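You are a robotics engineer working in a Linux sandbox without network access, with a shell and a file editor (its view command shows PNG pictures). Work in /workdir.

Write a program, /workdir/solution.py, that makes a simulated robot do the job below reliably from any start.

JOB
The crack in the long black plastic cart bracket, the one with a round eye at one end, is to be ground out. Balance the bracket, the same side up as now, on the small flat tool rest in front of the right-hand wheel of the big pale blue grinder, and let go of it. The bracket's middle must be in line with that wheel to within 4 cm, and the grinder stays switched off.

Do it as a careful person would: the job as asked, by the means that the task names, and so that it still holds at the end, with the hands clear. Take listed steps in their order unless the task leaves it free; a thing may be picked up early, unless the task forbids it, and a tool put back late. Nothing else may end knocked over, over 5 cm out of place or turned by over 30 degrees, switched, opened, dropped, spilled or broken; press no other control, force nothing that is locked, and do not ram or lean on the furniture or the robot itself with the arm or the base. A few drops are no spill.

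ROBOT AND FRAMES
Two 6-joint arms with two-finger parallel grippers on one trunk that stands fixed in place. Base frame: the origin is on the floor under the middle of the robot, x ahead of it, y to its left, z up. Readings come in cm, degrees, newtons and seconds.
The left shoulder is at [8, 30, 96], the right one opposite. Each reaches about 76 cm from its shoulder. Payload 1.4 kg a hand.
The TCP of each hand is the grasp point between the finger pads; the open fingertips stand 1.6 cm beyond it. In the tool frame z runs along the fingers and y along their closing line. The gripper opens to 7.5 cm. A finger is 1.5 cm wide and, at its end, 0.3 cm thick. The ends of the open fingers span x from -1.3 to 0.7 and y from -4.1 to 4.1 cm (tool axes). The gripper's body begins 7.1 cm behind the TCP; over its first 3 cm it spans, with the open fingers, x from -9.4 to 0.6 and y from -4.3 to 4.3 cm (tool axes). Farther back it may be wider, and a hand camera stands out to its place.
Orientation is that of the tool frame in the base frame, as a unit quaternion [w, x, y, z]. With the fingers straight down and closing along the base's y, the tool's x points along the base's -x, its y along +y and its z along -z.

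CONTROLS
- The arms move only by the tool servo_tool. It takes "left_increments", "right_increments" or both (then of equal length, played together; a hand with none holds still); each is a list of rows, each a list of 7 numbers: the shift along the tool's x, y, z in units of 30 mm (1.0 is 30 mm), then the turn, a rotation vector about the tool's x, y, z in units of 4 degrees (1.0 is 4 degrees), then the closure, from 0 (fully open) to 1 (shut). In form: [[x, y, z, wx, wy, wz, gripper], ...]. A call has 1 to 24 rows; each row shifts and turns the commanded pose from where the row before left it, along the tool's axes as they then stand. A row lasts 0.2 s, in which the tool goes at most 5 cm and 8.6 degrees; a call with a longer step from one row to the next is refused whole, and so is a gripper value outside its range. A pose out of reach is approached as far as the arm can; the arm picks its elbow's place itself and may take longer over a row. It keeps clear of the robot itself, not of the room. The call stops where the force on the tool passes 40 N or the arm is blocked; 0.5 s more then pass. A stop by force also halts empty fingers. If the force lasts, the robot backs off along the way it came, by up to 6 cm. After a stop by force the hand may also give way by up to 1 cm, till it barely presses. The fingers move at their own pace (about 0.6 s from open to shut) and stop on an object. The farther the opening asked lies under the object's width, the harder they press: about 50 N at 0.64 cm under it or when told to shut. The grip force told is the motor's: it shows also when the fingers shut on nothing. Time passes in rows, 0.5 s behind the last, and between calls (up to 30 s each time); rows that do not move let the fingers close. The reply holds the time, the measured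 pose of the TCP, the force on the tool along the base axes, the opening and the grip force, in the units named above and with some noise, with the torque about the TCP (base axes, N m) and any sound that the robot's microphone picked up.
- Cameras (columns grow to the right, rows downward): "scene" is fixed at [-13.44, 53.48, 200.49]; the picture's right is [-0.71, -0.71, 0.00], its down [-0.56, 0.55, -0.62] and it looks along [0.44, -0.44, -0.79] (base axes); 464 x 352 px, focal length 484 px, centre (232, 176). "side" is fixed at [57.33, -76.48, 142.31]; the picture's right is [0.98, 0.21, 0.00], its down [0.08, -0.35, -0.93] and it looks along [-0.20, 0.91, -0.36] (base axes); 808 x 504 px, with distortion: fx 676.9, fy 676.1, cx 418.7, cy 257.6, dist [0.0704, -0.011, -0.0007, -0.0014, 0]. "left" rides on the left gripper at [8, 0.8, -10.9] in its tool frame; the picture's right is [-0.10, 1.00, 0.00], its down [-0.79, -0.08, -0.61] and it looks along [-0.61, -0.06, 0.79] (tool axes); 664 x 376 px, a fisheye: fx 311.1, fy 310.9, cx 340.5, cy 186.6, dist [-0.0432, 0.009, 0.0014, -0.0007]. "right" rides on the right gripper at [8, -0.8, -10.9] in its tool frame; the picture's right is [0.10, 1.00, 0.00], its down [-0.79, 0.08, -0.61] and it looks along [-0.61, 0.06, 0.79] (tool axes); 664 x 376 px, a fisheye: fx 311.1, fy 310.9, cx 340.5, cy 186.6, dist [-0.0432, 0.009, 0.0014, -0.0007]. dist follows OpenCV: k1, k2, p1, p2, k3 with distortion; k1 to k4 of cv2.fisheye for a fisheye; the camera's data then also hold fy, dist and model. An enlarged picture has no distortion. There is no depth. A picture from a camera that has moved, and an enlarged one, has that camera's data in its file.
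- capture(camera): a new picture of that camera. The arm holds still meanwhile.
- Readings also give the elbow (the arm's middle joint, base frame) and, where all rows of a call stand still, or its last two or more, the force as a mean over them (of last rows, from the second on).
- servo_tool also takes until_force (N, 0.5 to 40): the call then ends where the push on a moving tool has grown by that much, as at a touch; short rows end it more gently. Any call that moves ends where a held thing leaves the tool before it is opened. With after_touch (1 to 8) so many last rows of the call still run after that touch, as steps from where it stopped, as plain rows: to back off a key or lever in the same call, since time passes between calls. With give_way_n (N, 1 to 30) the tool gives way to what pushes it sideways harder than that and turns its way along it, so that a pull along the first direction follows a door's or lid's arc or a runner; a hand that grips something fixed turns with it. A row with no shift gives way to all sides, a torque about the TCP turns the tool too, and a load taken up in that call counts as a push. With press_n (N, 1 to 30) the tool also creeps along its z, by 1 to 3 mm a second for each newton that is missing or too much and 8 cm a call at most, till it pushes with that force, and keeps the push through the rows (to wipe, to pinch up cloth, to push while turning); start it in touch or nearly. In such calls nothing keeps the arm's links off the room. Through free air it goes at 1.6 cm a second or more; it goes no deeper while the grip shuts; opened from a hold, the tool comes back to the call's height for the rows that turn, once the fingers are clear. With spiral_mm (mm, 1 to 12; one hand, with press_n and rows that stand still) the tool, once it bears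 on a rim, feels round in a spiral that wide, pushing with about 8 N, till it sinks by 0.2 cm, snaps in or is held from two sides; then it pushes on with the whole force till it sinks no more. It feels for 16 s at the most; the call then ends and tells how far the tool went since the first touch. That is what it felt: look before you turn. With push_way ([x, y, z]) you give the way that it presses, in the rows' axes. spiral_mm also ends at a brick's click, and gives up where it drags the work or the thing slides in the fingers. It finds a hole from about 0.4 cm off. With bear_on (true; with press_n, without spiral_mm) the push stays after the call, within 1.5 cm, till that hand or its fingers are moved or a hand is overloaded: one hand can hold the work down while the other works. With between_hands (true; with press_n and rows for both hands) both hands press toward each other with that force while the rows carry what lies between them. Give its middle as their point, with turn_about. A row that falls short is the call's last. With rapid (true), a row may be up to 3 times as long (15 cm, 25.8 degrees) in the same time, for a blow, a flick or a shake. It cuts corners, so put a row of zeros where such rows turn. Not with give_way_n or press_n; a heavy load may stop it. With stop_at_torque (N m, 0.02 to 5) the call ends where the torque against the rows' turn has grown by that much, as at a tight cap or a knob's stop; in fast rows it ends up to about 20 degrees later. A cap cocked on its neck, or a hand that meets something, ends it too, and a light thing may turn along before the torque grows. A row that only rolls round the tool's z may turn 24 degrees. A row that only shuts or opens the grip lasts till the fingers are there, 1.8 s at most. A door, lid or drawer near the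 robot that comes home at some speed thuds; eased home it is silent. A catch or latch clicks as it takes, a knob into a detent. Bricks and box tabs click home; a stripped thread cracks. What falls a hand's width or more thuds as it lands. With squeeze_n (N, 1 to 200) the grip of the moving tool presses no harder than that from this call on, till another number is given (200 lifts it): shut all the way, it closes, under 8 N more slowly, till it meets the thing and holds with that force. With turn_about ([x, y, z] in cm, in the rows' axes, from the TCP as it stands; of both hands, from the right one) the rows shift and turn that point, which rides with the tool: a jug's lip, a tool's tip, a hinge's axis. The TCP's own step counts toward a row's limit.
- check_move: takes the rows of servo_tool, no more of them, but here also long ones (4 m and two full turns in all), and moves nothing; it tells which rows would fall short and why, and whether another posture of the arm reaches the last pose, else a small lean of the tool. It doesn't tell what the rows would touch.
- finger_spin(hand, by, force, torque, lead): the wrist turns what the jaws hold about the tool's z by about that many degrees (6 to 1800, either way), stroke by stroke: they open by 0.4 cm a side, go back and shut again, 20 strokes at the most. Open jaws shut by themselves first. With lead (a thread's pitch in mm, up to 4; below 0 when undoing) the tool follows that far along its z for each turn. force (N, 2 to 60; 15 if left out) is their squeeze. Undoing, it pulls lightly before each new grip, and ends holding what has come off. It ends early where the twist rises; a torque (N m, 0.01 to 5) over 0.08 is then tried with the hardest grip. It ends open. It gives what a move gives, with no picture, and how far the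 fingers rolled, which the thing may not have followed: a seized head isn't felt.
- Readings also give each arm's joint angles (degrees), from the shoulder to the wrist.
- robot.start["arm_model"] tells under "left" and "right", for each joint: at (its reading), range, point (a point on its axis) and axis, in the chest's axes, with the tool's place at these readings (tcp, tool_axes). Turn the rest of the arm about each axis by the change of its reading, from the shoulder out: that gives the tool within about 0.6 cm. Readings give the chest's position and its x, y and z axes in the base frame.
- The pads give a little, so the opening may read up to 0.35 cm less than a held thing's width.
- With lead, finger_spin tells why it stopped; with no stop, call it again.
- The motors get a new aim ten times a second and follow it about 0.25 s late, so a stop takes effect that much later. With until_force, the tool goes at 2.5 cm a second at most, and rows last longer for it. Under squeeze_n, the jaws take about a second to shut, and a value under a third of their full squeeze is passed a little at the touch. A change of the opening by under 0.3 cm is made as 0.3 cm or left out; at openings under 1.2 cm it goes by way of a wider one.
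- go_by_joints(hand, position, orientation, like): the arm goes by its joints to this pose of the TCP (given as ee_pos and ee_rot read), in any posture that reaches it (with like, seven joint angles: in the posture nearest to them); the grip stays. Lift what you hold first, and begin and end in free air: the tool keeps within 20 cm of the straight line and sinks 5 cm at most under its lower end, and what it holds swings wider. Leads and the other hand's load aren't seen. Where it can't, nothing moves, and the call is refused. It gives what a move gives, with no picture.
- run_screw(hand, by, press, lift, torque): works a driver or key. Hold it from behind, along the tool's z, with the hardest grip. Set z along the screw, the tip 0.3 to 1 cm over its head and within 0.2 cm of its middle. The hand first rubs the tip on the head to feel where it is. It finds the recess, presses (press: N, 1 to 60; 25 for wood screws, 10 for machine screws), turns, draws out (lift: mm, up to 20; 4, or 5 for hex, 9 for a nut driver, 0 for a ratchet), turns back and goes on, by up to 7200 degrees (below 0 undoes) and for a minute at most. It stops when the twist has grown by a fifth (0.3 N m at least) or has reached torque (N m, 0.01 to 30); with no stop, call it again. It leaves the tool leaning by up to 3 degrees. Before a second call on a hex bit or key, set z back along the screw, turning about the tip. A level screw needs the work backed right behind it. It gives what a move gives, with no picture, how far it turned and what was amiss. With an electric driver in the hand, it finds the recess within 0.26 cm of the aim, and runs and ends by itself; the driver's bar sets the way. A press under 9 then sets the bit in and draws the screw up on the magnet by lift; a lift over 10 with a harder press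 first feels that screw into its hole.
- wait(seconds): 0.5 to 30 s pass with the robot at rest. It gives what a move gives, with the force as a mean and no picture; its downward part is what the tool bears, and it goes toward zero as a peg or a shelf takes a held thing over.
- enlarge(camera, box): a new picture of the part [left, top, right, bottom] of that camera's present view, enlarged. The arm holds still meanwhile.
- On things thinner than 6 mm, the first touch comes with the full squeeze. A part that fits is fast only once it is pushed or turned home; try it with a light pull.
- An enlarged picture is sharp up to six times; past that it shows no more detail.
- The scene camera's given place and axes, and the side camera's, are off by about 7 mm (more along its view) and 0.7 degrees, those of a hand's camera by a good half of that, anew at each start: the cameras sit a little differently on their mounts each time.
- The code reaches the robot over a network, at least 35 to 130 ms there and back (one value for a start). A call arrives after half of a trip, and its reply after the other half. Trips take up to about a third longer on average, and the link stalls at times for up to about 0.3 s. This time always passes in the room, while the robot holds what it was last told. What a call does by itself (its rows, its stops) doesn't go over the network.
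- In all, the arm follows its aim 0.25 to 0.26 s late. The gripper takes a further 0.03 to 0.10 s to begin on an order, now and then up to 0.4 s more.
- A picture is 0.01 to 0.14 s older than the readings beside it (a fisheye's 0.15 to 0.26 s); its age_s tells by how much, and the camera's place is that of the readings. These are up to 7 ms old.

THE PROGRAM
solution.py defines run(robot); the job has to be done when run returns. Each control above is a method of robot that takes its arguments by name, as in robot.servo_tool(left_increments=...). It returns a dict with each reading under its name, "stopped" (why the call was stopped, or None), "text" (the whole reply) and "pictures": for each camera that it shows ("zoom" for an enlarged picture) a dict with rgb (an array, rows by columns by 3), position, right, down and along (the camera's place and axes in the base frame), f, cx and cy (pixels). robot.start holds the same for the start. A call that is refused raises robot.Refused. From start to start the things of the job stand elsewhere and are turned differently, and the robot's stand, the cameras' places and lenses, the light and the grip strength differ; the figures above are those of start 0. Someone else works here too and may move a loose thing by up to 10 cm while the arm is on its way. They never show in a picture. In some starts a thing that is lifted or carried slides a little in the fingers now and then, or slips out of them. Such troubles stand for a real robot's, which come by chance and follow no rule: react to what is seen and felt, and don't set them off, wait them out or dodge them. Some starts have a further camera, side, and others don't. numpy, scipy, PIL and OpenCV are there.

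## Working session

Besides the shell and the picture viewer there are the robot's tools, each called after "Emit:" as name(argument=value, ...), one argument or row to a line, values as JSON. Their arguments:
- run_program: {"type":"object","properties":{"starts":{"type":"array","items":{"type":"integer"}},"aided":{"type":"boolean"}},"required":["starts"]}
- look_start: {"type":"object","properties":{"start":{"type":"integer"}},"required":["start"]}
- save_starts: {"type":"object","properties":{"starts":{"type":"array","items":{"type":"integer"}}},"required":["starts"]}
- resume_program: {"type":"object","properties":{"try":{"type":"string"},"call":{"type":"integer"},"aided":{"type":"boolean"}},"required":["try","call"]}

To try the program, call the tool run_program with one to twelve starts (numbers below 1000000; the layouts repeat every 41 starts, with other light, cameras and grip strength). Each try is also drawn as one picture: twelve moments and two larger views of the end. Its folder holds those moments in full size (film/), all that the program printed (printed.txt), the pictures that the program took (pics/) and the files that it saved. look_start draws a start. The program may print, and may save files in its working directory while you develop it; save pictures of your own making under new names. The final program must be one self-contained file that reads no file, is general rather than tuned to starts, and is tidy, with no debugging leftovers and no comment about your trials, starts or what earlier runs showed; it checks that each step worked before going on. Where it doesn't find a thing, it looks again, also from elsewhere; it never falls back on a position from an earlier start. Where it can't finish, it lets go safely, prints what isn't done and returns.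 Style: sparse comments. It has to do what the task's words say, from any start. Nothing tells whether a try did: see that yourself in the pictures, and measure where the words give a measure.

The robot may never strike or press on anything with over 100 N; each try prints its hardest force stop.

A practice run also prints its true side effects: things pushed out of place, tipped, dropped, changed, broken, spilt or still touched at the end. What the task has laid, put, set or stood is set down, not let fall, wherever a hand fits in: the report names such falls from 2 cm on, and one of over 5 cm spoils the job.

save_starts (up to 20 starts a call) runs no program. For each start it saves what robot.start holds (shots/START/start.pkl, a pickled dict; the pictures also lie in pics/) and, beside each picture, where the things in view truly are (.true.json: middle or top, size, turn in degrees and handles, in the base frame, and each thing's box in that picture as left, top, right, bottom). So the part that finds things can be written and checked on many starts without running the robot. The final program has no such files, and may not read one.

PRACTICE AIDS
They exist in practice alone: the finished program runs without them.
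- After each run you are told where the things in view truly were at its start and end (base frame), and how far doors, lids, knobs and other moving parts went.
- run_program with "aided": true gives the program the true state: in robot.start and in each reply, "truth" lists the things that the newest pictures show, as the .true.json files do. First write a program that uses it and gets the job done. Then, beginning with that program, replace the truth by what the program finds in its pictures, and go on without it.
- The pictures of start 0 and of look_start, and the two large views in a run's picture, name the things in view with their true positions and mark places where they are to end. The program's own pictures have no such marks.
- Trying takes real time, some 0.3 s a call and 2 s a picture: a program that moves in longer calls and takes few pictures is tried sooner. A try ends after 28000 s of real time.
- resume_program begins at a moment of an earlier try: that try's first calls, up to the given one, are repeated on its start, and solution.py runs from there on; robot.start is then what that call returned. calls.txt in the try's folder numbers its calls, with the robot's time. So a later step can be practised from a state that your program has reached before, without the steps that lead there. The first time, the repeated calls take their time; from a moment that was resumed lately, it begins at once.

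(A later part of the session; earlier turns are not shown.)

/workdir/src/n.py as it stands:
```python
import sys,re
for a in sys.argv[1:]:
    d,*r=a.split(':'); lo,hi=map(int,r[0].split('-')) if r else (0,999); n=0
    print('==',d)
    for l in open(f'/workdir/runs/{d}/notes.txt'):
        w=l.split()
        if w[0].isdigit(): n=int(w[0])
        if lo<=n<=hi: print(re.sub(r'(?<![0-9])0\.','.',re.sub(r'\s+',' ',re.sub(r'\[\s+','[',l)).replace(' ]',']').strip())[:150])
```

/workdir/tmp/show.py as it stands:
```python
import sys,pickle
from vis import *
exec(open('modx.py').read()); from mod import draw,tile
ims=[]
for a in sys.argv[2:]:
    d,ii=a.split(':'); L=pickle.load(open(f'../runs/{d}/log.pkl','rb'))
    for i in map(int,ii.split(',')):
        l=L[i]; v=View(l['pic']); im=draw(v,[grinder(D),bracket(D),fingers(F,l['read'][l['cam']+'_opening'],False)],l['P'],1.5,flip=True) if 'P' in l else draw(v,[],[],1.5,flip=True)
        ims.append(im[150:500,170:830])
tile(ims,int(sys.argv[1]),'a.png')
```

Emit:
run_program(
  starts=[41,42,44,45,47,48,49,50,52,53],
  aided=true,
)

```text
start 41: the program ran to its end; ended at 115 s after 85 calls; force stops 0; side effects: none; picture: runs/015_start41/film.png
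truly, at the start (base frame, cm): cracked cart bracket middle [54.6, 5.8, 91.9], turned -83.0 degrees; drill bit middle [54.8, -28.1, 90.2], turned 6.0 degrees; drill bit middle [55.0, -28.7, 90.2], turned 6.0 degrees; drill bit middle [55.1, -29.4, 90.2], turned 6.0 degrees; drill bit middle [55.2, -30.0, 90.2], turned 6.0 degrees; drill bit middle [55.3, -30.7, 90.2], turned 6.0 degrees; drill bit middle [55.4, -31.4, 90.2], turned 6.0 degrees; drill bit middle [55.6, -32.0, 90.2], turned 6.0 degrees; plastic offcut middle [61.0, -31.9, 90.2], turned -122.0 degrees; thread die middle [59.4, -43.5, 90.4], turned -90.0 degrees; backing pad middle [58.5, -12.1, 91.2], turned -90.0 degrees; shallow tin middle [67.0, -29.4, 91.5], turned -90.0 degrees; tap wrench middle [63.7, -43.8, 91.9], turned -60.0 degrees; hex nut middle [68.6, -27.9, 90.9], turned -165.0 degrees; big grinder switch middle [57.3, 12.5, 94.2], turned to -25.0 degrees (shut -25.0, open 25.0); brass cap middle [72.4, -23.9, 90.4], turned -90.0 degrees
truly, at the end (base frame, cm): cracked cart bracket middle [54.3, -9.3, 105.3], turned -90.0 degrees; drill bit middle [54.8, -28.1, 90.2], turned 6.0 degrees; drill bit middle [55.0, -28.7, 90.2], turned 6.0 degrees; drill bit middle [55.1, -29.4, 90.2], turned 6.0 degrees; drill bit middle [55.2, -30.0, 90.2], turned 6.0 degrees; drill bit middle [55.3, -30.7, 90.2], turned 6.0 degrees; drill bit middle [55.4, -31.4, 90.2], turned 6.0 degrees; drill bit middle [55.6, -32.0, 90.2], turned 6.0 degrees; big grinder left eye shield middle [56.3, 37.0, 114.5], turned to -48.0 degrees (shut -48.0, open 160.0); plastic offcut middle [61.0, -31.9, 90.2], turned -122.0 degrees; thread die middle [59.4, -43.5, 90.4], turned -90.0 degrees; big grinder switch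 middle [57.3, 12.5, 94.2], turned to -25.0 degrees (shut -25.0, open 25.0); backing pad middle [58.5, -12.1, 91.2], turned -90.0 degrees; tap wrench middle [63.7, -43.8, 91.9], turned -60.0 degrees; fine grinding wheel middle [67.0, 37.0, 106.2], turned to 0.0 degrees (shut 0.0, open 360.0); small grinding wheel middle [63.5, 51.8, 103.0], turned to 0.0 degrees (shut 0.0, open 360.0)
truly, parts that move: big grinder switch turns from -25 (shut) to 25 (open) degrees: -25 at the start, -25 to -25 on the way, -25 at the end; big grinder left eye shield turns from -48 (shut) to 160 (open) degrees: -48 at the start, -48 to -48 on the way, -48 at the end; fine grinding wheel turns from 0 (shut) to 360 (open) degrees: 0 at the start, 0 to 0 on the way, 0 at the end; small grinding wheel turns from 0 (shut) to 360 (open) degrees: 0 at the start, 0 to 0 on the way, 0 at the end; coarse grinding wheel turns from 0 (shut) to 360 (open) degrees: 0 at the start, 0 to 0 on the way, 0 at the end; big grinder right eye shield turns from -48 (shut) to 160 (open) degrees: 160 at the start, 160 to 160 on the way, 160 at the end; small grinder right eye shield turns from -48 (shut) to 160 (open) degrees: 160 at the start, 160 to 160 on the way, 160 at the end
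The bracket is balanced on the rest.

start 42: the program ran to its end; ended at 162 s after 133 calls; force stops 0; side effects: none; picture: runs/015_start42/film.png
truly, at the start (base frame, cm): cracked cart bracket middle [48.7, 15.0, 91.9], turned 89.0 degrees; drill bit middle [50.0, -28.7, 90.2], turned 6.0 degrees; drill bit middle [49.8, -28.1, 90.2], turned 6.0 degrees; drill bit middle [50.1, -29.4, 90.2], turned 6.0 degrees; drill bit middle [50.2, -30.0, 90.2], turned 6.0 degrees; drill bit middle [50.3, -30.7, 90.2], turned 6.0 degrees; drill bit middle [50.4, -31.4, 90.2], turned 6.0 degrees; drill bit middle [50.6, -32.0, 90.2], turned 6.0 degrees; plastic offcut middle [56.0, -31.9, 90.2], turned -122.0 degrees; thread die middle [54.4, -43.5, 90.4], turned -90.0 degrees; shallow tin middle [62.0, -29.4, 91.5], turned -90.0 degrees; backing pad middle [53.5, -12.1, 91.2], turned -90.0 degrees; tap wrench middle [58.7, -43.8, 91.9], turned -60.0 degrees; brass cap middle [67.4, -23.9, 90.4], turned -90.0 degrees; big grinder switch middle [52.3, 12.5, 94.2], turned to -25.0 degrees (shut -25.0, open 25.0); gusset plate middle [65.5, -14.0, 90.1], turned -50.0 degrees
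truly, at the end (base frame, cm): cracked cart bracket middle [49.6, -7.0, 105.3], turned 90.0 degrees; drill bit middle [49.8, -28.1, 90.2], turned 6.0 degrees; drill bit middle [50.0, -28.7, 90.2], turned 6.0 degrees; drill bit middle [50.1, -29.4, 90.2], turned 6.0 degrees; drill bit middle [50.2, -30.0, 90.2], turned 6.0 degrees; drill bit middle [50.3, -30.7, 90.2], turned 6.0 degrees; drill bit middle [50.4, -31.4, 90.2], turned 6.0 degrees; drill bit middle [50.6, -32.0, 90.2], turned 6.0 degrees; big grinder left eye shield middle [51.3, 37.0, 114.5], turned to -48.0 degrees (shut -48.0, open 160.0); plastic offcut middle [56.0, -31.9, 90.2], turned -122.0 degrees; thread die middle [54.4, -43.5, 90.4], turned -90.0 degrees; big grinder switch middle [52.3, 12.5, 94.2], turned to -25.0 degrees (shut -25.0, open 25.0); backing pad middle [53.5, -12.1, 91.2], turned -90.0 degrees; tap wrench middle [58.7, -43.8, 91.9], turned -60.0 degrees; fine grinding wheel middle [62.0, 37.0, 106.2], turned to 0.0 degrees (shut 0.0, open 360.0); hex nut middle [61.1, -30.2, 90.9], turned 17.0 degrees
truly, parts that move: big grinder switch turns from -25 (shut) to 25 (open) degrees: -25 at the start, -25 to -25 on the way, -25 at the end; big grinder left eye shield turns from -48 (shut) to 160 (open) degrees: -48 at the start, -48 to -48 on the way, -48 at the end; fine grinding wheel turns from 0 (shut) to 360 (open) degrees: 0 at the start, 0 to 0 on the way, 0 at the end; coarse grinding wheel turns from 0 (shut) to 360 (open) degrees: 0 at the start, 0 to 0 on the way, 0 at the end; big grinder right eye shield turns from -48 (shut) to 160 (open) degrees: 160 at the start, 160 to 160 on the way, 160 at the end; small grinding wheel turns from 0 (shut) to 360 (open) degrees: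 0 at the start, 0 to 0 on the way, 0 at the end; small grinder right eye shield turns from -48 (shut) to 160 (open) degrees: 160 at the start, 160 to 160 on the way, 160 at the end; small grinder switch turns from -25 (shut) to 25 (open) degrees: -25 at the start, -25 to -25 on the way, -25 at the end
Setback: the right arm stopped in row 5 (right hand): the held thing left the tool; the commanded pose is now the measured one
The bracket is balanced on the rest.

start 44: the program ran to its end; ended at 164 s after 137 calls; force stops 0; side effects: none; picture: runs/015_start44/film.png
truly, at the start (base frame, cm): cracked cart bracket middle [49.7, 6.6, 91.9], turned 92.0 degrees; drill bit middle [49.8, -28.1, 90.2], turned 6.0 degrees; drill bit middle [50.0, -28.7, 90.2], turned 6.0 degrees; drill bit middle [50.1, -29.4, 90.2], turned 6.0 degrees; drill bit middle [50.2, -30.0, 90.2], turned 6.0 degrees; drill bit middle [50.3, -30.7, 90.2], turned 6.0 degrees; drill bit middle [50.4, -31.4, 90.2], turned 6.0 degrees; drill bit middle [50.6, -32.0, 90.2], turned 6.0 degrees; plastic offcut middle [56.0, -31.9, 90.2], turned -122.0 degrees; thread die middle [54.4, -43.5, 90.4], turned -90.0 degrees; hex nut middle [61.1, -30.2, 90.9], turned 17.0 degrees; shallow tin middle [62.0, -29.4, 91.5], turned -90.0 degrees; backing pad middle [53.5, -12.1, 91.2], turned -90.0 degrees; tap wrench middle [58.7, -43.8, 91.9], turned -60.0 degrees; big grinder switch middle [52.3, 12.5, 94.2], turned to -25.0 degrees (shut -25.0, open 25.0); brass cap middle [67.4, -23.9, 90.4], turned -90.0 degrees
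truly, at the end (base frame, cm): cracked cart bracket middle [49.6, -7.4, 105.3], turned 90.0 degrees; drill bit middle [49.8, -28.1, 90.2], turned 6.0 degrees; drill bit middle [50.0, -28.7, 90.2], turned 6.0 degrees; drill bit middle [50.1, -29.4, 90.2], turned 6.0 degrees; drill bit middle [50.2, -30.0, 90.2], turned 6.0 degrees; drill bit middle [50.3, -30.7, 90.2], turned 6.0 degrees; drill bit middle [50.4, -31.4, 90.2], turned 6.0 degrees; drill bit middle [50.6, -32.0, 90.2], turned 6.0 degrees; big grinder left eye shield middle [51.3, 37.0, 114.5], turned to -48.0 degrees (shut -48.0, open 160.0); plastic offcut middle [56.0, -31.9, 90.2], turned -122.0 degrees; thread die middle [54.4, -43.5, 90.4], turned -90.0 degrees; big grinder switch middle [52.3, 12.5, 94.2], turned to -25.0 degrees (shut -25.0, open 25.0); backing pad middle [53.5, -12.1, 91.2], turned -90.0 degrees; fine grinding wheel middle [62.0, 37.0, 106.2], turned to 0.0 degrees (shut 0.0, open 360.0); tap wrench middle [58.7, -43.8, 91.9], turned -60.0 degrees; small grinding wheel middle [58.5, 51.8, 103.0], turned to 0.0 degrees (shut 0.0, open 360.0)
truly, parts that move: big grinder switch turns from -25 (shut) to 25 (open) degrees: -25 at the start, -25 to -25 on the way, -25 at the end; big grinder left eye shield turns from -48 (shut) to 160 (open) degrees: -48 at the start, -48 to -48 on the way, -48 at the end; fine grinding wheel turns from 0 (shut) to 360 (open) degrees: 0 at the start, 0 to 0 on the way, 0 at the end; big grinder right eye shield turns from -48 (shut) to 160 (open) degrees: 160 at the start, 160 to 160 on the way, 160 at the end; coarse grinding wheel turns from 0 (shut) to 360 (open) degrees: 0 at the start, 0 to 0 on the way, 0 at the end; small grinding wheel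 turns from 0 (shut) to 360 (open) degrees: 0 at the start, 0 to 0 on the way, 0 at the end; small grinder right eye shield turns from -48 (shut) to 160 (open) degrees: 160 at the start, 160 to 160 on the way, 160 at the end; small grinder switch turns from -25 (shut) to 25 (open) degrees: -25 at the start, -25 to -25 on the way, -25 at the end
The bracket is balanced on the rest.

start 45: the program ran to its end; ended at 107 s after 84 calls; force stops 0; side effects: none; picture: runs/015_start45/film.png
truly, at the start (base frame, cm): cracked cart bracket middle [58.8, 12.6, 91.9], turned 92.0 degrees; drill bit middle [59.8, -28.1, 90.2], turned 6.0 degrees; drill bit middle [60.0, -28.7, 90.2], turned 6.0 degrees; drill bit middle [60.1, -29.4, 90.2], turned 6.0 degrees; drill bit middle [60.2, -30.0, 90.2], turned 6.0 degrees; drill bit middle [60.3, -30.7, 90.2], turned 6.0 degrees; drill bit middle [60.4, -31.4, 90.2], turned 6.0 degrees; drill bit middle [60.6, -32.0, 90.2], turned 6.0 degrees; plastic offcut middle [66.0, -31.9, 90.2], turned -122.0 degrees; thread die middle [64.4, -43.5, 90.4], turned -90.0 degrees; big grinder switch middle [62.3, 12.5, 94.2], turned to -25.0 degrees (shut -25.0, open 25.0); backing pad middle [63.5, -12.1, 91.2], turned -90.0 degrees; hex nut middle [71.1, -30.2, 90.9], turned 17.0 degrees; tap wrench middle [68.7, -43.8, 91.9], turned -60.0 degrees; shallow tin middle [72.0, -29.4, 91.5], turned -90.0 degrees; washer middle [73.2, -29.1, 90.5], turned -149.0 degrees
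truly, at the end (base frame, cm): cracked cart bracket middle [59.3, -7.0, 105.3], turned 90.0 degrees; drill bit middle [59.8, -28.1, 90.2], turned 6.0 degrees; drill bit middle [60.0, -28.7, 90.2], turned 6.0 degrees; drill bit middle [60.1, -29.4, 90.2], turned 6.0 degrees; drill bit middle [60.2, -30.0, 90.2], turned 6.0 degrees; drill bit middle [60.3, -30.7, 90.2], turned 6.0 degrees; drill bit middle [60.4, -31.4, 90.2], turned 6.0 degrees; drill bit middle [60.6, -32.0, 90.2], turned 6.0 degrees; big grinder left eye shield middle [61.3, 37.0, 114.5], turned to -48.0 degrees (shut -48.0, open 160.0); big grinder switch middle [62.3, 12.5, 94.2], turned to -25.0 degrees (shut -25.0, open 25.0); plastic offcut middle [66.0, -31.9, 90.2], turned -122.0 degrees; thread die middle [64.4, -43.5, 90.4], turned -90.0 degrees; backing pad middle [63.5, -12.1, 91.2], turned -90.0 degrees; tap wrench middle [68.7, -43.8, 91.9], turned -60.0 degrees
truly, parts that move: big grinder switch turns from -25 (shut) to 25 (open) degrees: -25 at the start, -25 to -25 on the way, -25 at the end; big grinder left eye shield turns from -48 (shut) to 160 (open) degrees: -48 at the start, -48 to -48 on the way, -48 at the end; coarse grinding wheel turns from 0 (shut) to 360 (open) degrees: 0 at the start, 0 to 0 on the way, 0 at the end; big grinder right eye shield turns from -48 (shut) to 160 (open) degrees: 160 at the start, 160 to 160 on the way, 160 at the end; fine grinding wheel turns from 0 (shut) to 360 (open) degrees: 0 at the start, 0 to 0 on the way, 0 at the end
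The bracket is balanced on the rest.

start 47: the program ran to its end; ended at 117 s after 89 calls; force stops 0; side effects: none; picture: runs/015_start47/film.png
truly, at the start (base frame, cm): cracked cart bracket middle [49.0, 7.6, 91.9], turned -93.0 degrees; drill bit middle [49.8, -28.1, 90.2], turned 6.0 degrees; drill bit middle [50.0, -28.7, 90.2], turned 6.0 degrees; drill bit middle [50.1, -29.4, 90.2], turned 6.0 degrees; drill bit middle [50.2, -30.0, 90.2], turned 6.0 degrees; drill bit middle [50.3, -30.7, 90.2], turned 6.0 degrees; drill bit middle [50.4, -31.4, 90.2], turned 6.0 degrees; drill bit middle [50.6, -32.0, 90.2], turned 6.0 degrees; plastic offcut middle [56.0, -31.9, 90.2], turned -122.0 degrees; thread die middle [54.4, -43.5, 90.4], turned -90.0 degrees; hex nut middle [61.1, -30.2, 90.9], turned 17.0 degrees; shallow tin middle [62.0, -29.4, 91.5], turned -90.0 degrees; backing pad middle [53.5, -12.1, 91.2], turned -90.0 degrees; tap wrench middle [58.7, -43.8, 91.9], turned -60.0 degrees; big grinder switch middle [52.3, 12.5, 94.2], turned to -25.0 degrees (shut -25.0, open 25.0); brass cap middle [67.4, -23.9, 90.4], turned -90.0 degrees
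truly, at the end (base frame, cm): cracked cart bracket middle [48.8, -9.0, 105.3], turned -90.0 degrees; drill bit middle [49.8, -28.1, 90.2], turned 6.0 degrees; drill bit middle [50.0, -28.7, 90.2], turned 6.0 degrees; drill bit middle [50.1, -29.4, 90.2], turned 6.0 degrees; drill bit middle [50.2, -30.0, 90.2], turned 6.0 degrees; drill bit middle [50.3, -30.7, 90.2], turned 6.0 degrees; drill bit middle [50.4, -31.4, 90.2], turned 6.0 degrees; drill bit middle [50.6, -32.0, 90.2], turned 6.0 degrees; big grinder left eye shield middle [51.3, 37.0, 114.5], turned to -48.0 degrees (shut -48.0, open 160.0); plastic offcut middle [56.0, -31.9, 90.2], turned -122.0 degrees; thread die middle [54.4, -43.5, 90.4], turned -90.0 degrees; big grinder switch middle [52.3, 12.5, 94.2], turned to -25.0 degrees (shut -25.0, open 25.0); backing pad middle [53.5, -12.1, 91.2], turned -90.0 degrees; tap wrench middle [58.7, -43.8, 91.9], turned -60.0 degrees; fine grinding wheel middle [62.0, 37.0, 106.2], turned to 0.0 degrees (shut 0.0, open 360.0); hex nut middle [61.1, -30.2, 90.9], turned 17.0 degrees
truly, parts that move: big grinder switch turns from -25 (shut) to 25 (open) degrees: -25 at the start, -25 to -25 on the way, -25 at the end; big grinder left eye shield turns from -48 (shut) to 160 (open) degrees: -48 at the start, -48 to -48 on the way, -48 at the end; fine grinding wheel turns from 0 (shut) to 360 (open) degrees: 0 at the start, 0 to 0 on the way, 0 at the end; coarse grinding wheel turns from 0 (shut) to 360 (open) degrees: 0 at the start, 0 to 0 on the way, 0 at the end; big grinder right eye shield turns from -48 (shut) to 160 (open) degrees: 160 at the start, 160 to 160 on the way, 160 at the end; small grinding wheel turns from 0 (shut) to 360 (open) degrees: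 0 at the start, 0 to 0 on the way, 0 at the end; small grinder right eye shield turns from -48 (shut) to 160 (open) degrees: 160 at the start, 160 to 160 on the way, 160 at the end
The bracket is balanced on the rest.

start 48: the program ran to its end; ended at 271 s after 136 calls; force stops 0; side effects: bracket tipped; bracket on the floor; bracket was dropped, not set down; picture: runs/015_start48/film.png
truly, at the start (base frame, cm): cracked cart bracket middle [54.6, 22.4, 91.9], turned 86.0 degrees; drill bit middle [55.6, -27.0, 90.2], turned 6.0 degrees; drill bit middle [55.4, -26.4, 90.2], turned 6.0 degrees; drill bit middle [55.3, -25.7, 90.2], turned 6.0 degrees; drill bit middle [55.2, -25.0, 90.2], turned 6.0 degrees; drill bit middle [55.1, -24.4, 90.2], turned 6.0 degrees; drill bit middle [55.0, -23.7, 90.2], turned 6.0 degrees; drill bit middle [54.8, -23.1, 90.2], turned 6.0 degrees; thread die middle [59.4, -38.5, 90.4], turned -90.0 degrees; plastic offcut middle [61.0, -26.9, 90.2], turned -122.0 degrees; big grinder switch middle [57.3, 17.5, 94.2], turned to -25.0 degrees (shut -25.0, open 25.0); tap wrench middle [63.7, -38.8, 91.9], turned -60.0 degrees; hex nut middle [66.1, -25.2, 90.9], turned 17.0 degrees; shallow tin middle [67.0, -24.4, 91.5], turned -90.0 degrees; washer middle [68.2, -24.1, 90.5], turned -149.0 degrees; hex nut middle [68.6, -22.9, 90.9], turned -165.0 degrees
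truly, at the end (base frame, cm): cracked cart bracket middle [38.2, 5.8, 1.6], turned -165.0 degrees; drill bit middle [55.4, -26.4, 90.2], turned 6.0 degrees; drill bit middle [55.6, -27.0, 90.2], turned 6.0 degrees; drill bit middle [55.3, -25.7, 90.2], turned 6.0 degrees; drill bit middle [55.2, -25.0, 90.2], turned 6.0 degrees; drill bit middle [55.1, -24.4, 90.2], turned 6.0 degrees; drill bit middle [55.0, -23.7, 90.2], turned 6.0 degrees; drill bit middle [54.8, -23.1, 90.2], turned 6.0 degrees; big grinder left eye shield middle [56.3, 42.0, 114.5], turned to -48.0 degrees (shut -48.0, open 160.0); big grinder switch middle [57.3, 17.5, 94.2], turned to -25.0 degrees (shut -25.0, open 25.0); thread die middle [59.4, -38.5, 90.4], turned -90.0 degrees; plastic offcut middle [61.0, -26.9, 90.2], turned -122.0 degrees; tap wrench middle [63.7, -38.8, 91.9], turned -60.0 degrees; hex nut middle [66.1, -25.2, 90.9], turned 17.0 degrees; backing pad middle [58.5, -7.1, 91.2], turned -90.0 degrees; fine grinding wheel middle [67.0, 42.0, 106.2], turned to 0.0 degrees (shut 0.0, open 360.0)
truly, parts that move: big grinder switch turns from -25 (shut) to 25 (open) degrees: -25 at the start, -25 to -25 on the way, -25 at the end; big grinder left eye shield turns from -48 (shut) to 160 (open) degrees: -48 at the start, -48 to -48 on the way, -48 at the end; fine grinding wheel turns from 0 (shut) to 360 (open) degrees: 0 at the start, 0 to 0 on the way, 0 at the end; coarse grinding wheel turns from 0 (shut) to 360 (open) degrees: 0 at the start, 0 to 0 on the way, 0 at the end; big grinder right eye shield turns from -48 (shut) to 160 (open) degrees: 160 at the start, 160 to 160 on the way, 160 at the end; small grinding wheel turns from 0 (shut) to 360 (open) degrees: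 0 at the start, 0 to 0 on the way, 0 at the end
Setback: the right arm stopped in row 9 (right hand): the held thing left the tool; the commanded pose is now the measured one
Setback: the bracket was not found upright in front of the grinder
Setback: the bracket was not found upright in front of the grinder
Setback: the bracket was not found upright in front of the grinder
Setback: the bracket was not found upright in front of the grinder
Setback: the bracket was not found upright in front of the grinder
Setback: the bracket was not found upright in front of the grinder
Setback: the bracket was not found upright in front of the grinder
Not done: the bracket is not balanced on the right-hand tool rest.

start 49: the program ran to its end; ended at 122 s after 89 calls; force stops 0; side effects: none; picture: runs/015_start49/film.png
truly, at the start (base frame, cm): cracked cart bracket middle [54.2, 16.1, 91.9], turned -94.0 degrees; drill bit middle [54.8, -28.1, 90.2], turned 6.0 degrees; drill bit middle [55.0, -28.7, 90.2], turned 6.0 degrees; drill bit middle [55.1, -29.4, 90.2], turned 6.0 degrees; drill bit middle [55.2, -30.0, 90.2], turned 6.0 degrees; drill bit middle [55.3, -30.7, 90.2], turned 6.0 degrees; drill bit middle [55.4, -31.4, 90.2], turned 6.0 degrees; drill bit middle [55.6, -32.0, 90.2], turned 6.0 degrees; plastic offcut middle [61.0, -31.9, 90.2], turned -122.0 degrees; thread die middle [59.4, -43.5, 90.4], turned -90.0 degrees; backing pad middle [58.5, -12.1, 91.2], turned -90.0 degrees; hex nut middle [66.1, -30.2, 90.9], turned 17.0 degrees; shallow tin middle [67.0, -29.4, 91.5], turned -90.0 degrees; tap wrench middle [63.7, -43.8, 91.9], turned -60.0 degrees; big grinder switch middle [57.3, 12.5, 94.2], turned to -25.0 degrees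 (shut -25.0, open 25.0); brass cap middle [72.4, -23.9, 90.4], turned -90.0 degrees
truly, at the end (base frame, cm): cracked cart bracket middle [54.2, -8.9, 105.3], turned -88.0 degrees; drill bit middle [54.8, -28.1, 90.2], turned 6.0 degrees; drill bit middle [55.0, -28.7, 90.2], turned 6.0 degrees; drill bit middle [55.1, -29.4, 90.2], turned 6.0 degrees; drill bit middle [55.2, -30.0, 90.2], turned 6.0 degrees; drill bit middle [55.3, -30.7, 90.2], turned 6.0 degrees; drill bit middle [55.4, -31.4, 90.2], turned 6.0 degrees; drill bit middle [55.6, -32.0, 90.2], turned 6.0 degrees; big grinder left eye shield middle [56.3, 37.0, 114.5], turned to -48.0 degrees (shut -48.0, open 160.0); plastic offcut middle [61.0, -31.9, 90.2], turned -122.0 degrees; thread die middle [59.4, -43.5, 90.4], turned -90.0 degrees; big grinder switch middle [57.3, 12.5, 94.2], turned to -25.0 degrees (shut -25.0, open 25.0); backing pad middle [58.5, -12.1, 91.2], turned -90.0 degrees; tap wrench middle [63.7, -43.8, 91.9], turned -60.0 degrees; hex nut middle [66.1, -30.2, 90.9], turned 17.0 degrees; fine grinding wheel middle [67.0, 37.0, 106.2], turned to 0.0 degrees (shut 0.0, open 360.0)
truly, parts that move: big grinder switch turns from -25 (shut) to 25 (open) degrees: -25 at the start, -25 to -25 on the way, -25 at the end; big grinder left eye shield turns from -48 (shut) to 160 (open) degrees: -48 at the start, -48 to -48 on the way, -48 at the end; fine grinding wheel turns from 0 (shut) to 360 (open) degrees: 0 at the start, 0 to 0 on the way, 0 at the end; coarse grinding wheel turns from 0 (shut) to 360 (open) degrees: 0 at the start, 0 to 0 on the way, 0 at the end; big grinder right eye shield turns from -48 (shut) to 160 (open) degrees: 160 at the start, 160 to 160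 on the way, 160 at the end; small grinding wheel turns from 0 (shut) to 360 (open) degrees: 0 at the start, 0 to 0 on the way, 0 at the end; small grinder right eye shield turns from -48 (shut) to 160 (open) degrees: 160 at the start, 160 to 160 on the way, 160 at the end
The bracket is balanced on the rest.

start 50: the program ran to its end; ended at 161 s after 133 calls; force stops 0; side effects: none; picture: runs/015_start50/film.png
truly, at the start (base frame, cm): cracked cart bracket middle [55.3, 5.9, 91.9], turned 88.0 degrees; drill bit middle [54.8, -28.1, 90.2], turned 6.0 degrees; drill bit middle [55.0, -28.7, 90.2], turned 6.0 degrees; drill bit middle [55.1, -29.4, 90.2], turned 6.0 degrees; drill bit middle [55.2, -30.0, 90.2], turned 6.0 degrees; drill bit middle [55.3, -30.7, 90.2], turned 6.0 degrees; drill bit middle [55.4, -31.4, 90.2], turned 6.0 degrees; drill bit middle [55.6, -32.0, 90.2], turned 6.0 degrees; plastic offcut middle [61.0, -31.9, 90.2], turned -122.0 degrees; thread die middle [59.4, -43.5, 90.4], turned -90.0 degrees; backing pad middle [58.5, -12.1, 91.2], turned -90.0 degrees; hex nut middle [66.1, -30.2, 90.9], turned 17.0 degrees; shallow tin middle [67.0, -29.4, 91.5], turned -90.0 degrees; tap wrench middle [63.7, -43.8, 91.9], turned -60.0 degrees; big grinder switch middle [57.3, 12.5, 94.2], turned to -25.0 degrees (shut -25.0, open 25.0); brass cap middle [72.4, -23.9, 90.4], turned -90.0 degrees
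truly, at the end (base frame, cm): cracked cart bracket middle [53.9, -7.5, 105.3], turned 90.0 degrees; drill bit middle [54.8, -28.1, 90.2], turned 6.0 degrees; drill bit middle [55.0, -28.7, 90.2], turned 6.0 degrees; drill bit middle [55.1, -29.4, 90.2], turned 6.0 degrees; drill bit middle [55.2, -30.0, 90.2], turned 6.0 degrees; drill bit middle [55.3, -30.7, 90.2], turned 6.0 degrees; drill bit middle [55.4, -31.4, 90.2], turned 6.0 degrees; drill bit middle [55.6, -32.0, 90.2], turned 6.0 degrees; big grinder left eye shield middle [56.3, 37.0, 114.5], turned to -48.0 degrees (shut -48.0, open 160.0); plastic offcut middle [61.0, -31.9, 90.2], turned -122.0 degrees; thread die middle [59.4, -43.5, 90.4], turned -90.0 degrees; big grinder switch middle [57.3, 12.5, 94.2], turned to -25.0 degrees (shut -25.0, open 25.0); backing pad middle [58.5, -12.1, 91.2], turned -90.0 degrees; tap wrench middle [63.7, -43.8, 91.9], turned -60.0 degrees; fine grinding wheel middle [67.0, 37.0, 106.2], turned to 0.0 degrees (shut 0.0, open 360.0); small grinding wheel middle [63.5, 51.8, 103.0], turned to 0.0 degrees (shut 0.0, open 360.0)
truly, parts that move: big grinder switch turns from -25 (shut) to 25 (open) degrees: -25 at the start, -25 to -25 on the way, -25 at the end; big grinder left eye shield turns from -48 (shut) to 160 (open) degrees: -48 at the start, -48 to -48 on the way, -48 at the end; fine grinding wheel turns from 0 (shut) to 360 (open) degrees: 0 at the start, 0 to 0 on the way, 0 at the end; coarse grinding wheel turns from 0 (shut) to 360 (open) degrees: 0 at the start, 0 to 0 on the way, 0 at the end; big grinder right eye shield turns from -48 (shut) to 160 (open) degrees: 160 at the start, 160 to 160 on the way, 160 at the end; small grinding wheel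 turns from 0 (shut) to 360 (open) degrees: 0 at the start, 0 to 0 on the way, 0 at the end; small grinder right eye shield turns from -48 (shut) to 160 (open) degrees: 160 at the start, 160 to 160 on the way, 160 at the end; small grinder switch turns from -25 (shut) to 25 (open) degrees: -25 at the start, -25 to -25 on the way, -25 at the end
The bracket is balanced on the rest.

start 52: the program ran to its end; ended at 103 s after 88 calls; force stops 0; side effects: none; picture: runs/015_start52/film.png
truly, at the start (base frame, cm): cracked cart bracket middle [59.0, 10.2, 91.9], turned 85.0 degrees; drill bit middle [59.8, -28.1, 90.2], turned 6.0 degrees; drill bit middle [60.0, -28.7, 90.2], turned 6.0 degrees; drill bit middle [60.1, -29.4, 90.2], turned 6.0 degrees; drill bit middle [60.2, -30.0, 90.2], turned 6.0 degrees; drill bit middle [60.3, -30.7, 90.2], turned 6.0 degrees; drill bit middle [60.4, -31.4, 90.2], turned 6.0 degrees; drill bit middle [60.6, -32.0, 90.2], turned 6.0 degrees; plastic offcut middle [66.0, -31.9, 90.2], turned -122.0 degrees; thread die middle [64.4, -43.5, 90.4], turned -90.0 degrees; big grinder switch middle [62.3, 12.5, 94.2], turned to -25.0 degrees (shut -25.0, open 25.0); backing pad middle [63.5, -12.1, 91.2], turned -90.0 degrees; hex nut middle [71.1, -30.2, 90.9], turned 17.0 degrees; tap wrench middle [68.7, -43.8, 91.9], turned -60.0 degrees; shallow tin middle [72.0, -29.4, 91.5], turned -90.0 degrees; washer middle [73.2, -29.1, 90.5], turned -149.0 degrees
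truly, at the end (base frame, cm): cracked cart bracket middle [59.0, -7.5, 105.3], turned 90.0 degrees; drill bit middle [59.8, -28.1, 90.2], turned 6.0 degrees; drill bit middle [60.0, -28.7, 90.2], turned 6.0 degrees; drill bit middle [60.1, -29.4, 90.2], turned 6.0 degrees; drill bit middle [60.2, -30.0, 90.2], turned 6.0 degrees; drill bit middle [60.3, -30.7, 90.2], turned 6.0 degrees; drill bit middle [60.4, -31.4, 90.2], turned 6.0 degrees; drill bit middle [60.6, -32.0, 90.2], turned 6.0 degrees; big grinder left eye shield middle [61.3, 37.0, 114.5], turned to -48.0 degrees (shut -48.0, open 160.0); big grinder switch middle [62.3, 12.5, 94.2], turned to -25.0 degrees (shut -25.0, open 25.0); plastic offcut middle [66.0, -31.9, 90.2], turned -122.0 degrees; thread die middle [64.4, -43.5, 90.4], turned -90.0 degrees; backing pad middle [63.5, -12.1, 91.2], turned -90.0 degrees; tap wrench middle [68.7, -43.8, 91.9], turned -60.0 degrees
truly, parts that move: big grinder switch turns from -25 (shut) to 25 (open) degrees: -25 at the start, -25 to -25 on the way, -25 at the end; big grinder left eye shield turns from -48 (shut) to 160 (open) degrees: -48 at the start, -48 to -48 on the way, -48 at the end; coarse grinding wheel turns from 0 (shut) to 360 (open) degrees: 0 at the start, 0 to 0 on the way, 0 at the end; big grinder right eye shield turns from -48 (shut) to 160 (open) degrees: 160 at the start, 160 to 160 on the way, 160 at the end; fine grinding wheel turns from 0 (shut) to 360 (open) degrees: 0 at the start, 0 to 0 on the way, 0 at the end
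The bracket is balanced on the rest.

start 53: the program ran to its end; ended at 102 s after 84 calls; force stops 0; side effects: none; picture: runs/015_start53/film.png
truly, at the start (base frame, cm): cracked cart bracket middle [54.5, 10.2, 91.9], turned 93.0 degrees; drill bit middle [54.8, -28.1, 90.2], turned 6.0 degrees; drill bit middle [55.0, -28.7, 90.2], turned 6.0 degrees; drill bit middle [55.1, -29.4, 90.2], turned 6.0 degrees; drill bit middle [55.2, -30.0, 90.2], turned 6.0 degrees; drill bit middle [55.3, -30.7, 90.2], turned 6.0 degrees; drill bit middle [55.4, -31.4, 90.2], turned 6.0 degrees; drill bit middle [55.6, -32.0, 90.2], turned 6.0 degrees; plastic offcut middle [61.0, -31.9, 90.2], turned -122.0 degrees; thread die middle [59.4, -43.5, 90.4], turned -90.0 degrees; backing pad middle [58.5, -12.1, 91.2], turned -90.0 degrees; hex nut middle [66.1, -30.2, 90.9], turned 17.0 degrees; shallow tin middle [67.0, -29.4, 91.5], turned -90.0 degrees; tap wrench middle [63.7, -43.8, 91.9], turned -60.0 degrees; big grinder switch middle [57.3, 12.5, 94.2], turned to -25.0 degrees (shut -25.0, open 25.0); brass cap middle [72.4, -23.9, 90.4], turned -90.0 degrees
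truly, at the end (base frame, cm): cracked cart bracket middle [54.1, -7.5, 105.3], turned 89.0 degrees; drill bit middle [54.8, -28.1, 90.2], turned 6.0 degrees; drill bit middle [55.0, -28.7, 90.2], turned 6.0 degrees; drill bit middle [55.1, -29.4, 90.2], turned 6.0 degrees; drill bit middle [55.2, -30.0, 90.2], turned 6.0 degrees; drill bit middle [55.3, -30.7, 90.2], turned 6.0 degrees; drill bit middle [55.4, -31.4, 90.2], turned 6.0 degrees; drill bit middle [55.6, -32.0, 90.2], turned 6.0 degrees; big grinder left eye shield middle [56.3, 37.0, 114.5], turned to -48.0 degrees (shut -48.0, open 160.0); plastic offcut middle [61.0, -31.9, 90.2], turned -122.0 degrees; thread die middle [59.4, -43.5, 90.4], turned -90.0 degrees; big grinder switch middle [57.3, 12.5, 94.2], turned to -25.0 degrees (shut -25.0, open 25.0); backing pad middle [58.5, -12.1, 91.2], turned -90.0 degrees; tap wrench middle [63.7, -43.8, 91.9], turned -60.0 degrees; fine grinding wheel middle [67.0, 37.0, 106.2], turned to 0.0 degrees (shut 0.0, open 360.0); hex nut middle [66.1, -30.2, 90.9], turned 17.0 degrees
truly, parts that move: big grinder switch turns from -25 (shut) to 25 (open) degrees: -25 at the start, -25 to -25 on the way, -25 at the end; big grinder left eye shield turns from -48 (shut) to 160 (open) degrees: -48 at the start, -48 to -48 on the way, -48 at the end; fine grinding wheel turns from 0 (shut) to 360 (open) degrees: 0 at the start, 0 to 0 on the way, 0 at the end; coarse grinding wheel turns from 0 (shut) to 360 (open) degrees: 0 at the start, 0 to 0 on the way, 0 at the end; big grinder right eye shield turns from -48 (shut) to 160 (open) degrees: 160 at the start, 160 to 160 on the way, 160 at the end; small grinding wheel turns from 0 (shut) to 360 (open) degrees: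 0 at the start, 0 to 0 on the way, 0 at the end
The bracket is balanced on the rest.
```

```bash
cd /workdir/src; python3 s.py '015*' | sed "s/  */ /g;s/'//g" | cut -c1-170; python3 n.py 015_start48:0-42 | cut -c1-132 | grep -v -e ' grasp ' -e appro; python3 n.py 015_start42 | grep -B7 -A2 SETB | cut -c1-132
```

```text
start41 34 err [0.4 0.3 0.2 1.1] share [0.67 0.75] tilt 4.0 back -11.2 tipz 2.6-2.8 end [-12.7 -23.8] loc [.75, .75] m .34 []
start42 55 err [0.6 0.2 0.2 1.5] share [0.66 0.64] tilt 3.0 back -10.9 tipz 2.7-2.8 end [-12.4 -21.5] loc [.73] m .32 [SETBACK the right arm stopped in row 5 (right hand)
start44 56 err [0.4 0.3 0.2 1.2] share [0.69 0.67] tilt 3.0 back -11.0 tipz 2.7-3.0 end [-12.4 -21.9] loc [.75] m .36 []
start45 35 err [0.7 0.4 0.2 1.9] share [0.73 0.73] tilt 3.0 back -11.2 tipz 2.6-2.8 end [-12.7 -21.5] loc [.80] m .34 []
start47 36 err [0.4 0.2 0.2 1.2] share [0.7 0.74] tilt 5.0 back -11.3 tipz 2.6-2.8 end [-13.2 -23.5] loc [.75, .78] m .31 []
start48 45 err [ 15.2 11. 91. 105.3] share [0.71 0.74] tilt 176.0 back 0.0 tipz 2.6-2.7 end [-28.8 -13.7] loc [.75, .75, .76, .76, .77, .78, .77] m .08 [SETBACK the right
start49 36 err [0.5 0.2 0.1 1.3] share [0.67 0.7 ] tilt 3.0 back -11.2 tipz 2.6-2.8 end [-12.8 -23.4] loc [.73, .76] m .33 []
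start50 54 err [0.7 0.4 0.2 1.1] share [0.7 0.71] tilt 2.0 back -11.3 tipz 2.6-3.1 end [-13.1 -22. ] loc [.79] m .40 []
start52 37 err [0.7 0.4 0.2 1.2] share [0.74 0.74] tilt 4.0 back -11.0 tipz 2.7-2.8 end [-13. -22.] loc [.80] m .33 []
start53 35 err [0.5 0.4 0.2 1.6] share [0.68 0.73] tilt 4.0 back -11.4 tipz 2.6-2.8 end [-12.9 -22. ] loc [.77] m .37 []
== 015_start48
calib .83 [-.05 -.4 13.61]
0 r locate .75 [66.75 20.85 93.29] yaw -.3
1 r survey t14 [.75] match .38 [.76 .8] tip [-16.58 -18.62 18.33] mid [-12.34 2.96 1.9] ypr 85 0 -0 o7.5 TRUE [-12.4 2.9 1.9] 86 0 d
10 r lift_o t42 [.76 .78] tip [-.01 .36 2.62] mid [-12.52 2.99 1.85] ypr 87 -0 -1 o4.7 TRUE [-12.4 3.1 1.9] 86 0 dx.1/.3 F-2
11 r lift_o t43 [.75 .78] tip [-. .37 2.63] mid [-12.45 2.96 1.83] ypr 86 -0 -1 o4.7 TRUE [-12.4 3. 1.9] 86 0 dx.1/.4 F-2
12 r lift_o t44 [.74 .78] tip [. .38 2.65] mid [-12.47 2.94 1.87] ypr 86 -0 -0 o4.7 TRUE [-12.4 3. 2.] 86 1 dx.0/.2 F-2
13 r lift_o t46 [.74 .77] tip [-. .37 2.67] mid [-12.48 2.88 1.98] ypr 86 -1 0 o4.7 TRUE [-12.5 2.9 2.1] 86 1 dx.1/.3 F-2
14 r bring t48 [.76 .78] tip [.01 .39 2.69] mid [-13.32 2.84 1.83] ypr 89 -0 -0 o4.7 TRUE [-13.5 2.9 2.] 89 1 dx.2/.5 F-0
15 r bring t50 [.75 .78] tip [-. .38 2.62] mid [-13.45 2.83 1.91] ypr 90 -1 -2 o4.7 TRUE [-13.7 2.9 2.] 90 1 dx.1/.2 F-2
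16 r bring t52 [.74 .79] tip [.02 .39 2.74] mid [-14.14 2.59 2.19] ypr 90 -2 4 o4.7 TRUE [-14.4 2.6 2.4] 90 5 dx.1/.1 F-4
17 r bring t54 [.77 .74] tip [.01 .38 2.72] mid [-13.64 -2.71 2.64] ypr 90 -1 1 o4.7 TRUE [-13.9 -2.8 2.8] 90 1 dx.2/.5 F-3
SETBACK the right arm stopped in row 9 (right hand): the held thing left the tool; the commanded pose is now the measured one
18 r survey t70 [.76] match .14 [.62] tip [.96 -19.65 13.98] mid [-13.64 -2.71 2.64] ypr 90 -1 1 o7.5 TRUE [-28.8 -13.7 -88.4] -165 
19 r survey t76 [.75] match .08 [.49] tip [-16.44 -19.64 11.61] mid [-13.64 -2.71 2.64] ypr 90 -1 1 o7.5 TRUE [-28.8 -13.7 -88.4] -1
20 r survey t81 [.76] match .13 [.53] tip [-10.32 -18.74 16.09] mid [-13.64 -2.71 2.64] ypr 90 -1 1 o7.5 TRUE [-28.8 -13.7 -88.4] -1
SETBACK the bracket was not found upright in front of the grinder
calib .82 [-.05 -.4 13.66]
21 r locate .75 [66.91 20.98 93.37] yaw -.2
22 r survey t100 [.76] match .10 [.52] tip [-16.92 -19.27 12.26] mid [-13.64 -2.71 2.64] ypr 90 -1 1 o7.5 TRUE [-28.8 -13.7 -88.4] -
23 r survey t104 [.76] match .14 [.5] tip [-9.62 -18.71 16.88] mid [-13.64 -2.71 2.64] ypr 90 -1 1 o7.5 TRUE [-28.8 -13.7 -88.4] -16
24 r survey t109 [.75] match .13 [.75] tip [1.26 -18.85 12.6] mid [-13.64 -2.71 2.64] ypr 90 -1 1 o7.5 TRUE [-28.8 -13.7 -88.4] -165
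SETBACK the bracket was not found upright in front of the grinder
calib .81 [-.04 -.4 13.65]
25 r locate .76 [66.98 21.09 93.46] yaw .1
26 r survey t130 [.75] match .14 [.53] tip [-9.71 -19.27 16.5] mid [-13.64 -2.71 2.64] ypr 90 -1 1 o7.5 TRUE [-28.8 -13.7 -88.4] -16
27 r survey t135 [.76] match .13 [.7] tip [1.29 -18.51 12.98] mid [-13.64 -2.71 2.64] ypr 90 -1 1 o7.5 TRUE [-28.8 -13.7 -88.4] -165
28 r survey t141 [.74] match .09 [.44] tip [-16.24 -19.91 11.44] mid [-13.64 -2.71 2.64] ypr 90 -1 1 o7.5 TRUE [-28.8 -13.7 -88.4] -
SETBACK the bracket was not found upright in front of the grinder
calib .84 [-.04 -.4 13.65]
29 r locate .76 [67.01 21.17 93.45] yaw .2
30 r survey t161 [.75] match .12 [.68] tip [.99 -18.94 13.38] mid [-13.64 -2.71 2.64] ypr 90 -1 1 o7.5 TRUE [-28.8 -13.7 -88.4] -165
31 r survey t167 [.74] match .10 [.5] tip [-16.25 -20.01 11.49] mid [-13.64 -2.71 2.64] ypr 90 -1 1 o7.5 TRUE [-28.8 -13.7 -88.4] -1
32 r survey t172 [.76] match .14 [.52] tip [-10.2 -18.54 16.31] mid [-13.64 -2.71 2.64] ypr 90 -1 1 o7.5 TRUE [-28.8 -13.7 -88.4] -1
SETBACK the bracket was not found upright in front of the grinder
calib .84 [-.05 -.4 13.67]
33 r locate .77 [67.05 21.26 93.43] yaw .2
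34 r survey t191 [.76] match .10 [.51] tip [-16.88 -19.23 12.71] mid [-13.64 -2.71 2.64] ypr 90 -1 1 o7.5 TRUE [-28.8 -13.7 -88.4] -
35 r survey t196 [.75] match .14 [.52] tip [-9.78 -18.9 15.88] mid [-13.64 -2.71 2.64] ypr 90 -1 1 o7.5 TRUE [-28.8 -13.7 -88.4] -16
36 r survey t200 [.76] match .13 [.71] tip [1.02 -18.89 12.76] mid [-13.64 -2.71 2.64] ypr 90 -1 1 o7.5 TRUE [-28.8 -13.7 -88.4] -16
SETBACK the bracket was not found upright in front of the grinder
calib .84 [-.05 -.4 13.65]
37 r locate .78 [67.11 21.27 93.43] yaw .2
38 r survey t221 [.76] match .13 [.52] tip [-10.3 -19.51 15.93] mid [-13.64 -2.71 2.64] ypr 90 -1 1 o7.5 TRUE [-28.8 -13.7 -88.4] -1
39 r survey t225 [.76] match .14 [.68] tip [1.56 -18.52 13.27] mid [-13.64 -2.71 2.64] ypr 90 -1 1 o7.5 TRUE [-28.8 -13.7 -88.4] -16
40 r survey t230 [.76] match .09 [.46] tip [-16.29 -19.85 11.8] mid [-13.64 -2.71 2.64] ypr 90 -1 1 o7.5 TRUE [-28.8 -13.7 -88.4] -1
SETBACK the bracket was not found upright in front of the grinder
calib .84 [-.04 -.4 13.66]
41 r locate .77 [67.06 21.25 93.48] yaw .1
42 r survey t250 [.76] match .13 [.71] tip [.82 -18.85 13.09] mid [-13.64 -2.71 2.64] ypr 90 -1 1 o7.5 TRUE [-28.8 -13.7 -88.4] -165
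14 r lift_o t48 [.75 .8] tip [. .22 2.69] mid [-13.18 .58 1.84] ypr 90 0 -1 o4.7 TRUE [-13.3 .5 1.9] 90 0 dx.2/.9 F-0
15 r lift_o t50 [.75 .77] tip [-. .21 2.67] mid [-13.13 .6 1.81] ypr 90 0 -1 o4.7 TRUE [-13.3 .5 1.9] 89 0 dx.1/.4 F-1
16 r lift_o t51 [.76 .78] tip [-. .2 2.68] mid [-13.14 .61 1.85] ypr 90 -0 -1 o4.7 TRUE [-13.3 .6 1.9] 89 1 dx.0/.1 F-2
17 r lift_o t53 [.74 .79] tip [. .21 2.7] mid [-13.15 .62 1.89] ypr 90 -0 0 o4.7 TRUE [-13.3 .6 2.] 89 1 dx.0/.1 F-1
18 r lift_o t54 [.76 .78] tip [. .24 2.72] mid [-13.14 .63 1.88] ypr 90 -0 0 o4.7 TRUE [-13.3 .6 2.] 89 1 dx.0/.2 F-2
19 r bring t56 [.76 .77] tip [.02 .28 2.77] mid [-13.41 .34 1.93] ypr 90 -1 1 o4.7 TRUE [-13.5 .3 2.1] 90 1 dx.1/.3 F-2
20 r bring t58 [.73 .78] tip [.05 .35 2.79] mid [-13.96 -.04 2.17] ypr 90 -2 2 o4.7 TRUE [-14. -.1 2.4] 90 3 dx.1/.1 F-2
SETBACK the right arm stopped in row 5 (right hand): the held thing left the tool; the commanded pose is now the measured one
21 r survey t74 [.74] match .34 [.74 .75] tip [.09 -19.09 14.01] mid [-14.12 -1.12 1.9] ypr 91 -0 0 o7.5 TRUE [-14.4 -1.2 1.9] 91 0 
22 r approa t81 [.77] match .32 [.77 .76] tip [.34 -12.12 10.11] mid [-14.26 -1.12 1.9] ypr 91 0 -0 o6.4 TRUE [-14.4 -1.2 1.9] 91 0 
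```

```bash
cd /workdir/src; sed -n 40,50p ../runs/015_start48/calls.txt | tr '\n' ';'; ls ../runs/015_start48/film | head -20 | tr '\n' ' '; python3 show.py 2 1.0 015_start48:17 015_start42:20
```

```text
40 51.6 s servo_tool;41 51.6 s capture;42 54.1 s servo_tool;43 54.2 s capture;44 57.1 s servo_tool;45 58.7 s wait;46 60.7 s servo_tool;47 62.5 s servo_tool;48 66.0 s servo_tool;49 67.8 s servo_tool;50 70.2 s servo_tool;00_0s.png 01_19s.png 02_38s.png 03_50s.png 04_68s.png 05_93s.png 06_116s.png 07_141s.png 08_172s.png 09_196s.png 10_235s.png 11_271s.png 
```

View /workdir/tmp/a.png

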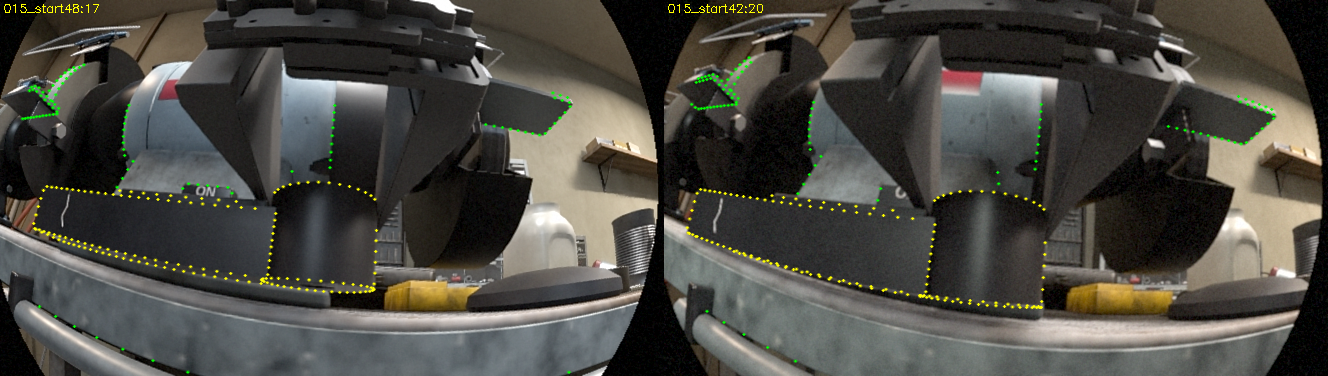

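```bash
cd /workdir; cp solution.py tmp/keep.py; cat > solution.py <<'EOF'
import numpy as np
from scipy.spatial.transform import Rotation as Rot
def run(robot):
    r = robot.start
    for i in range(14):
        R = Rot.from_quat(np.roll(r['right_ee_rot'], -1)).as_matrix()
        r = robot.servo_tool(right_increments=[[*(R.T @ [0, 0, 1 / 3]), 0, 0, 0, 1]] + [[0] * 6 + [1]] * 2)
        c = robot.capture(camera='right')
        b = [t for t in c.get('truth', []) if 'bracket' in t['name']]
        print(i, r['time_s'], r['right_ee_pos'], r['right_opening'], r['right_finger_force'], r['right_contact_force'], [(t['centre'], t['tilt']) for t in b], r['stopped'])
        if r['right_opening'] < 3: break
EOF
```

```text
(no output)
```

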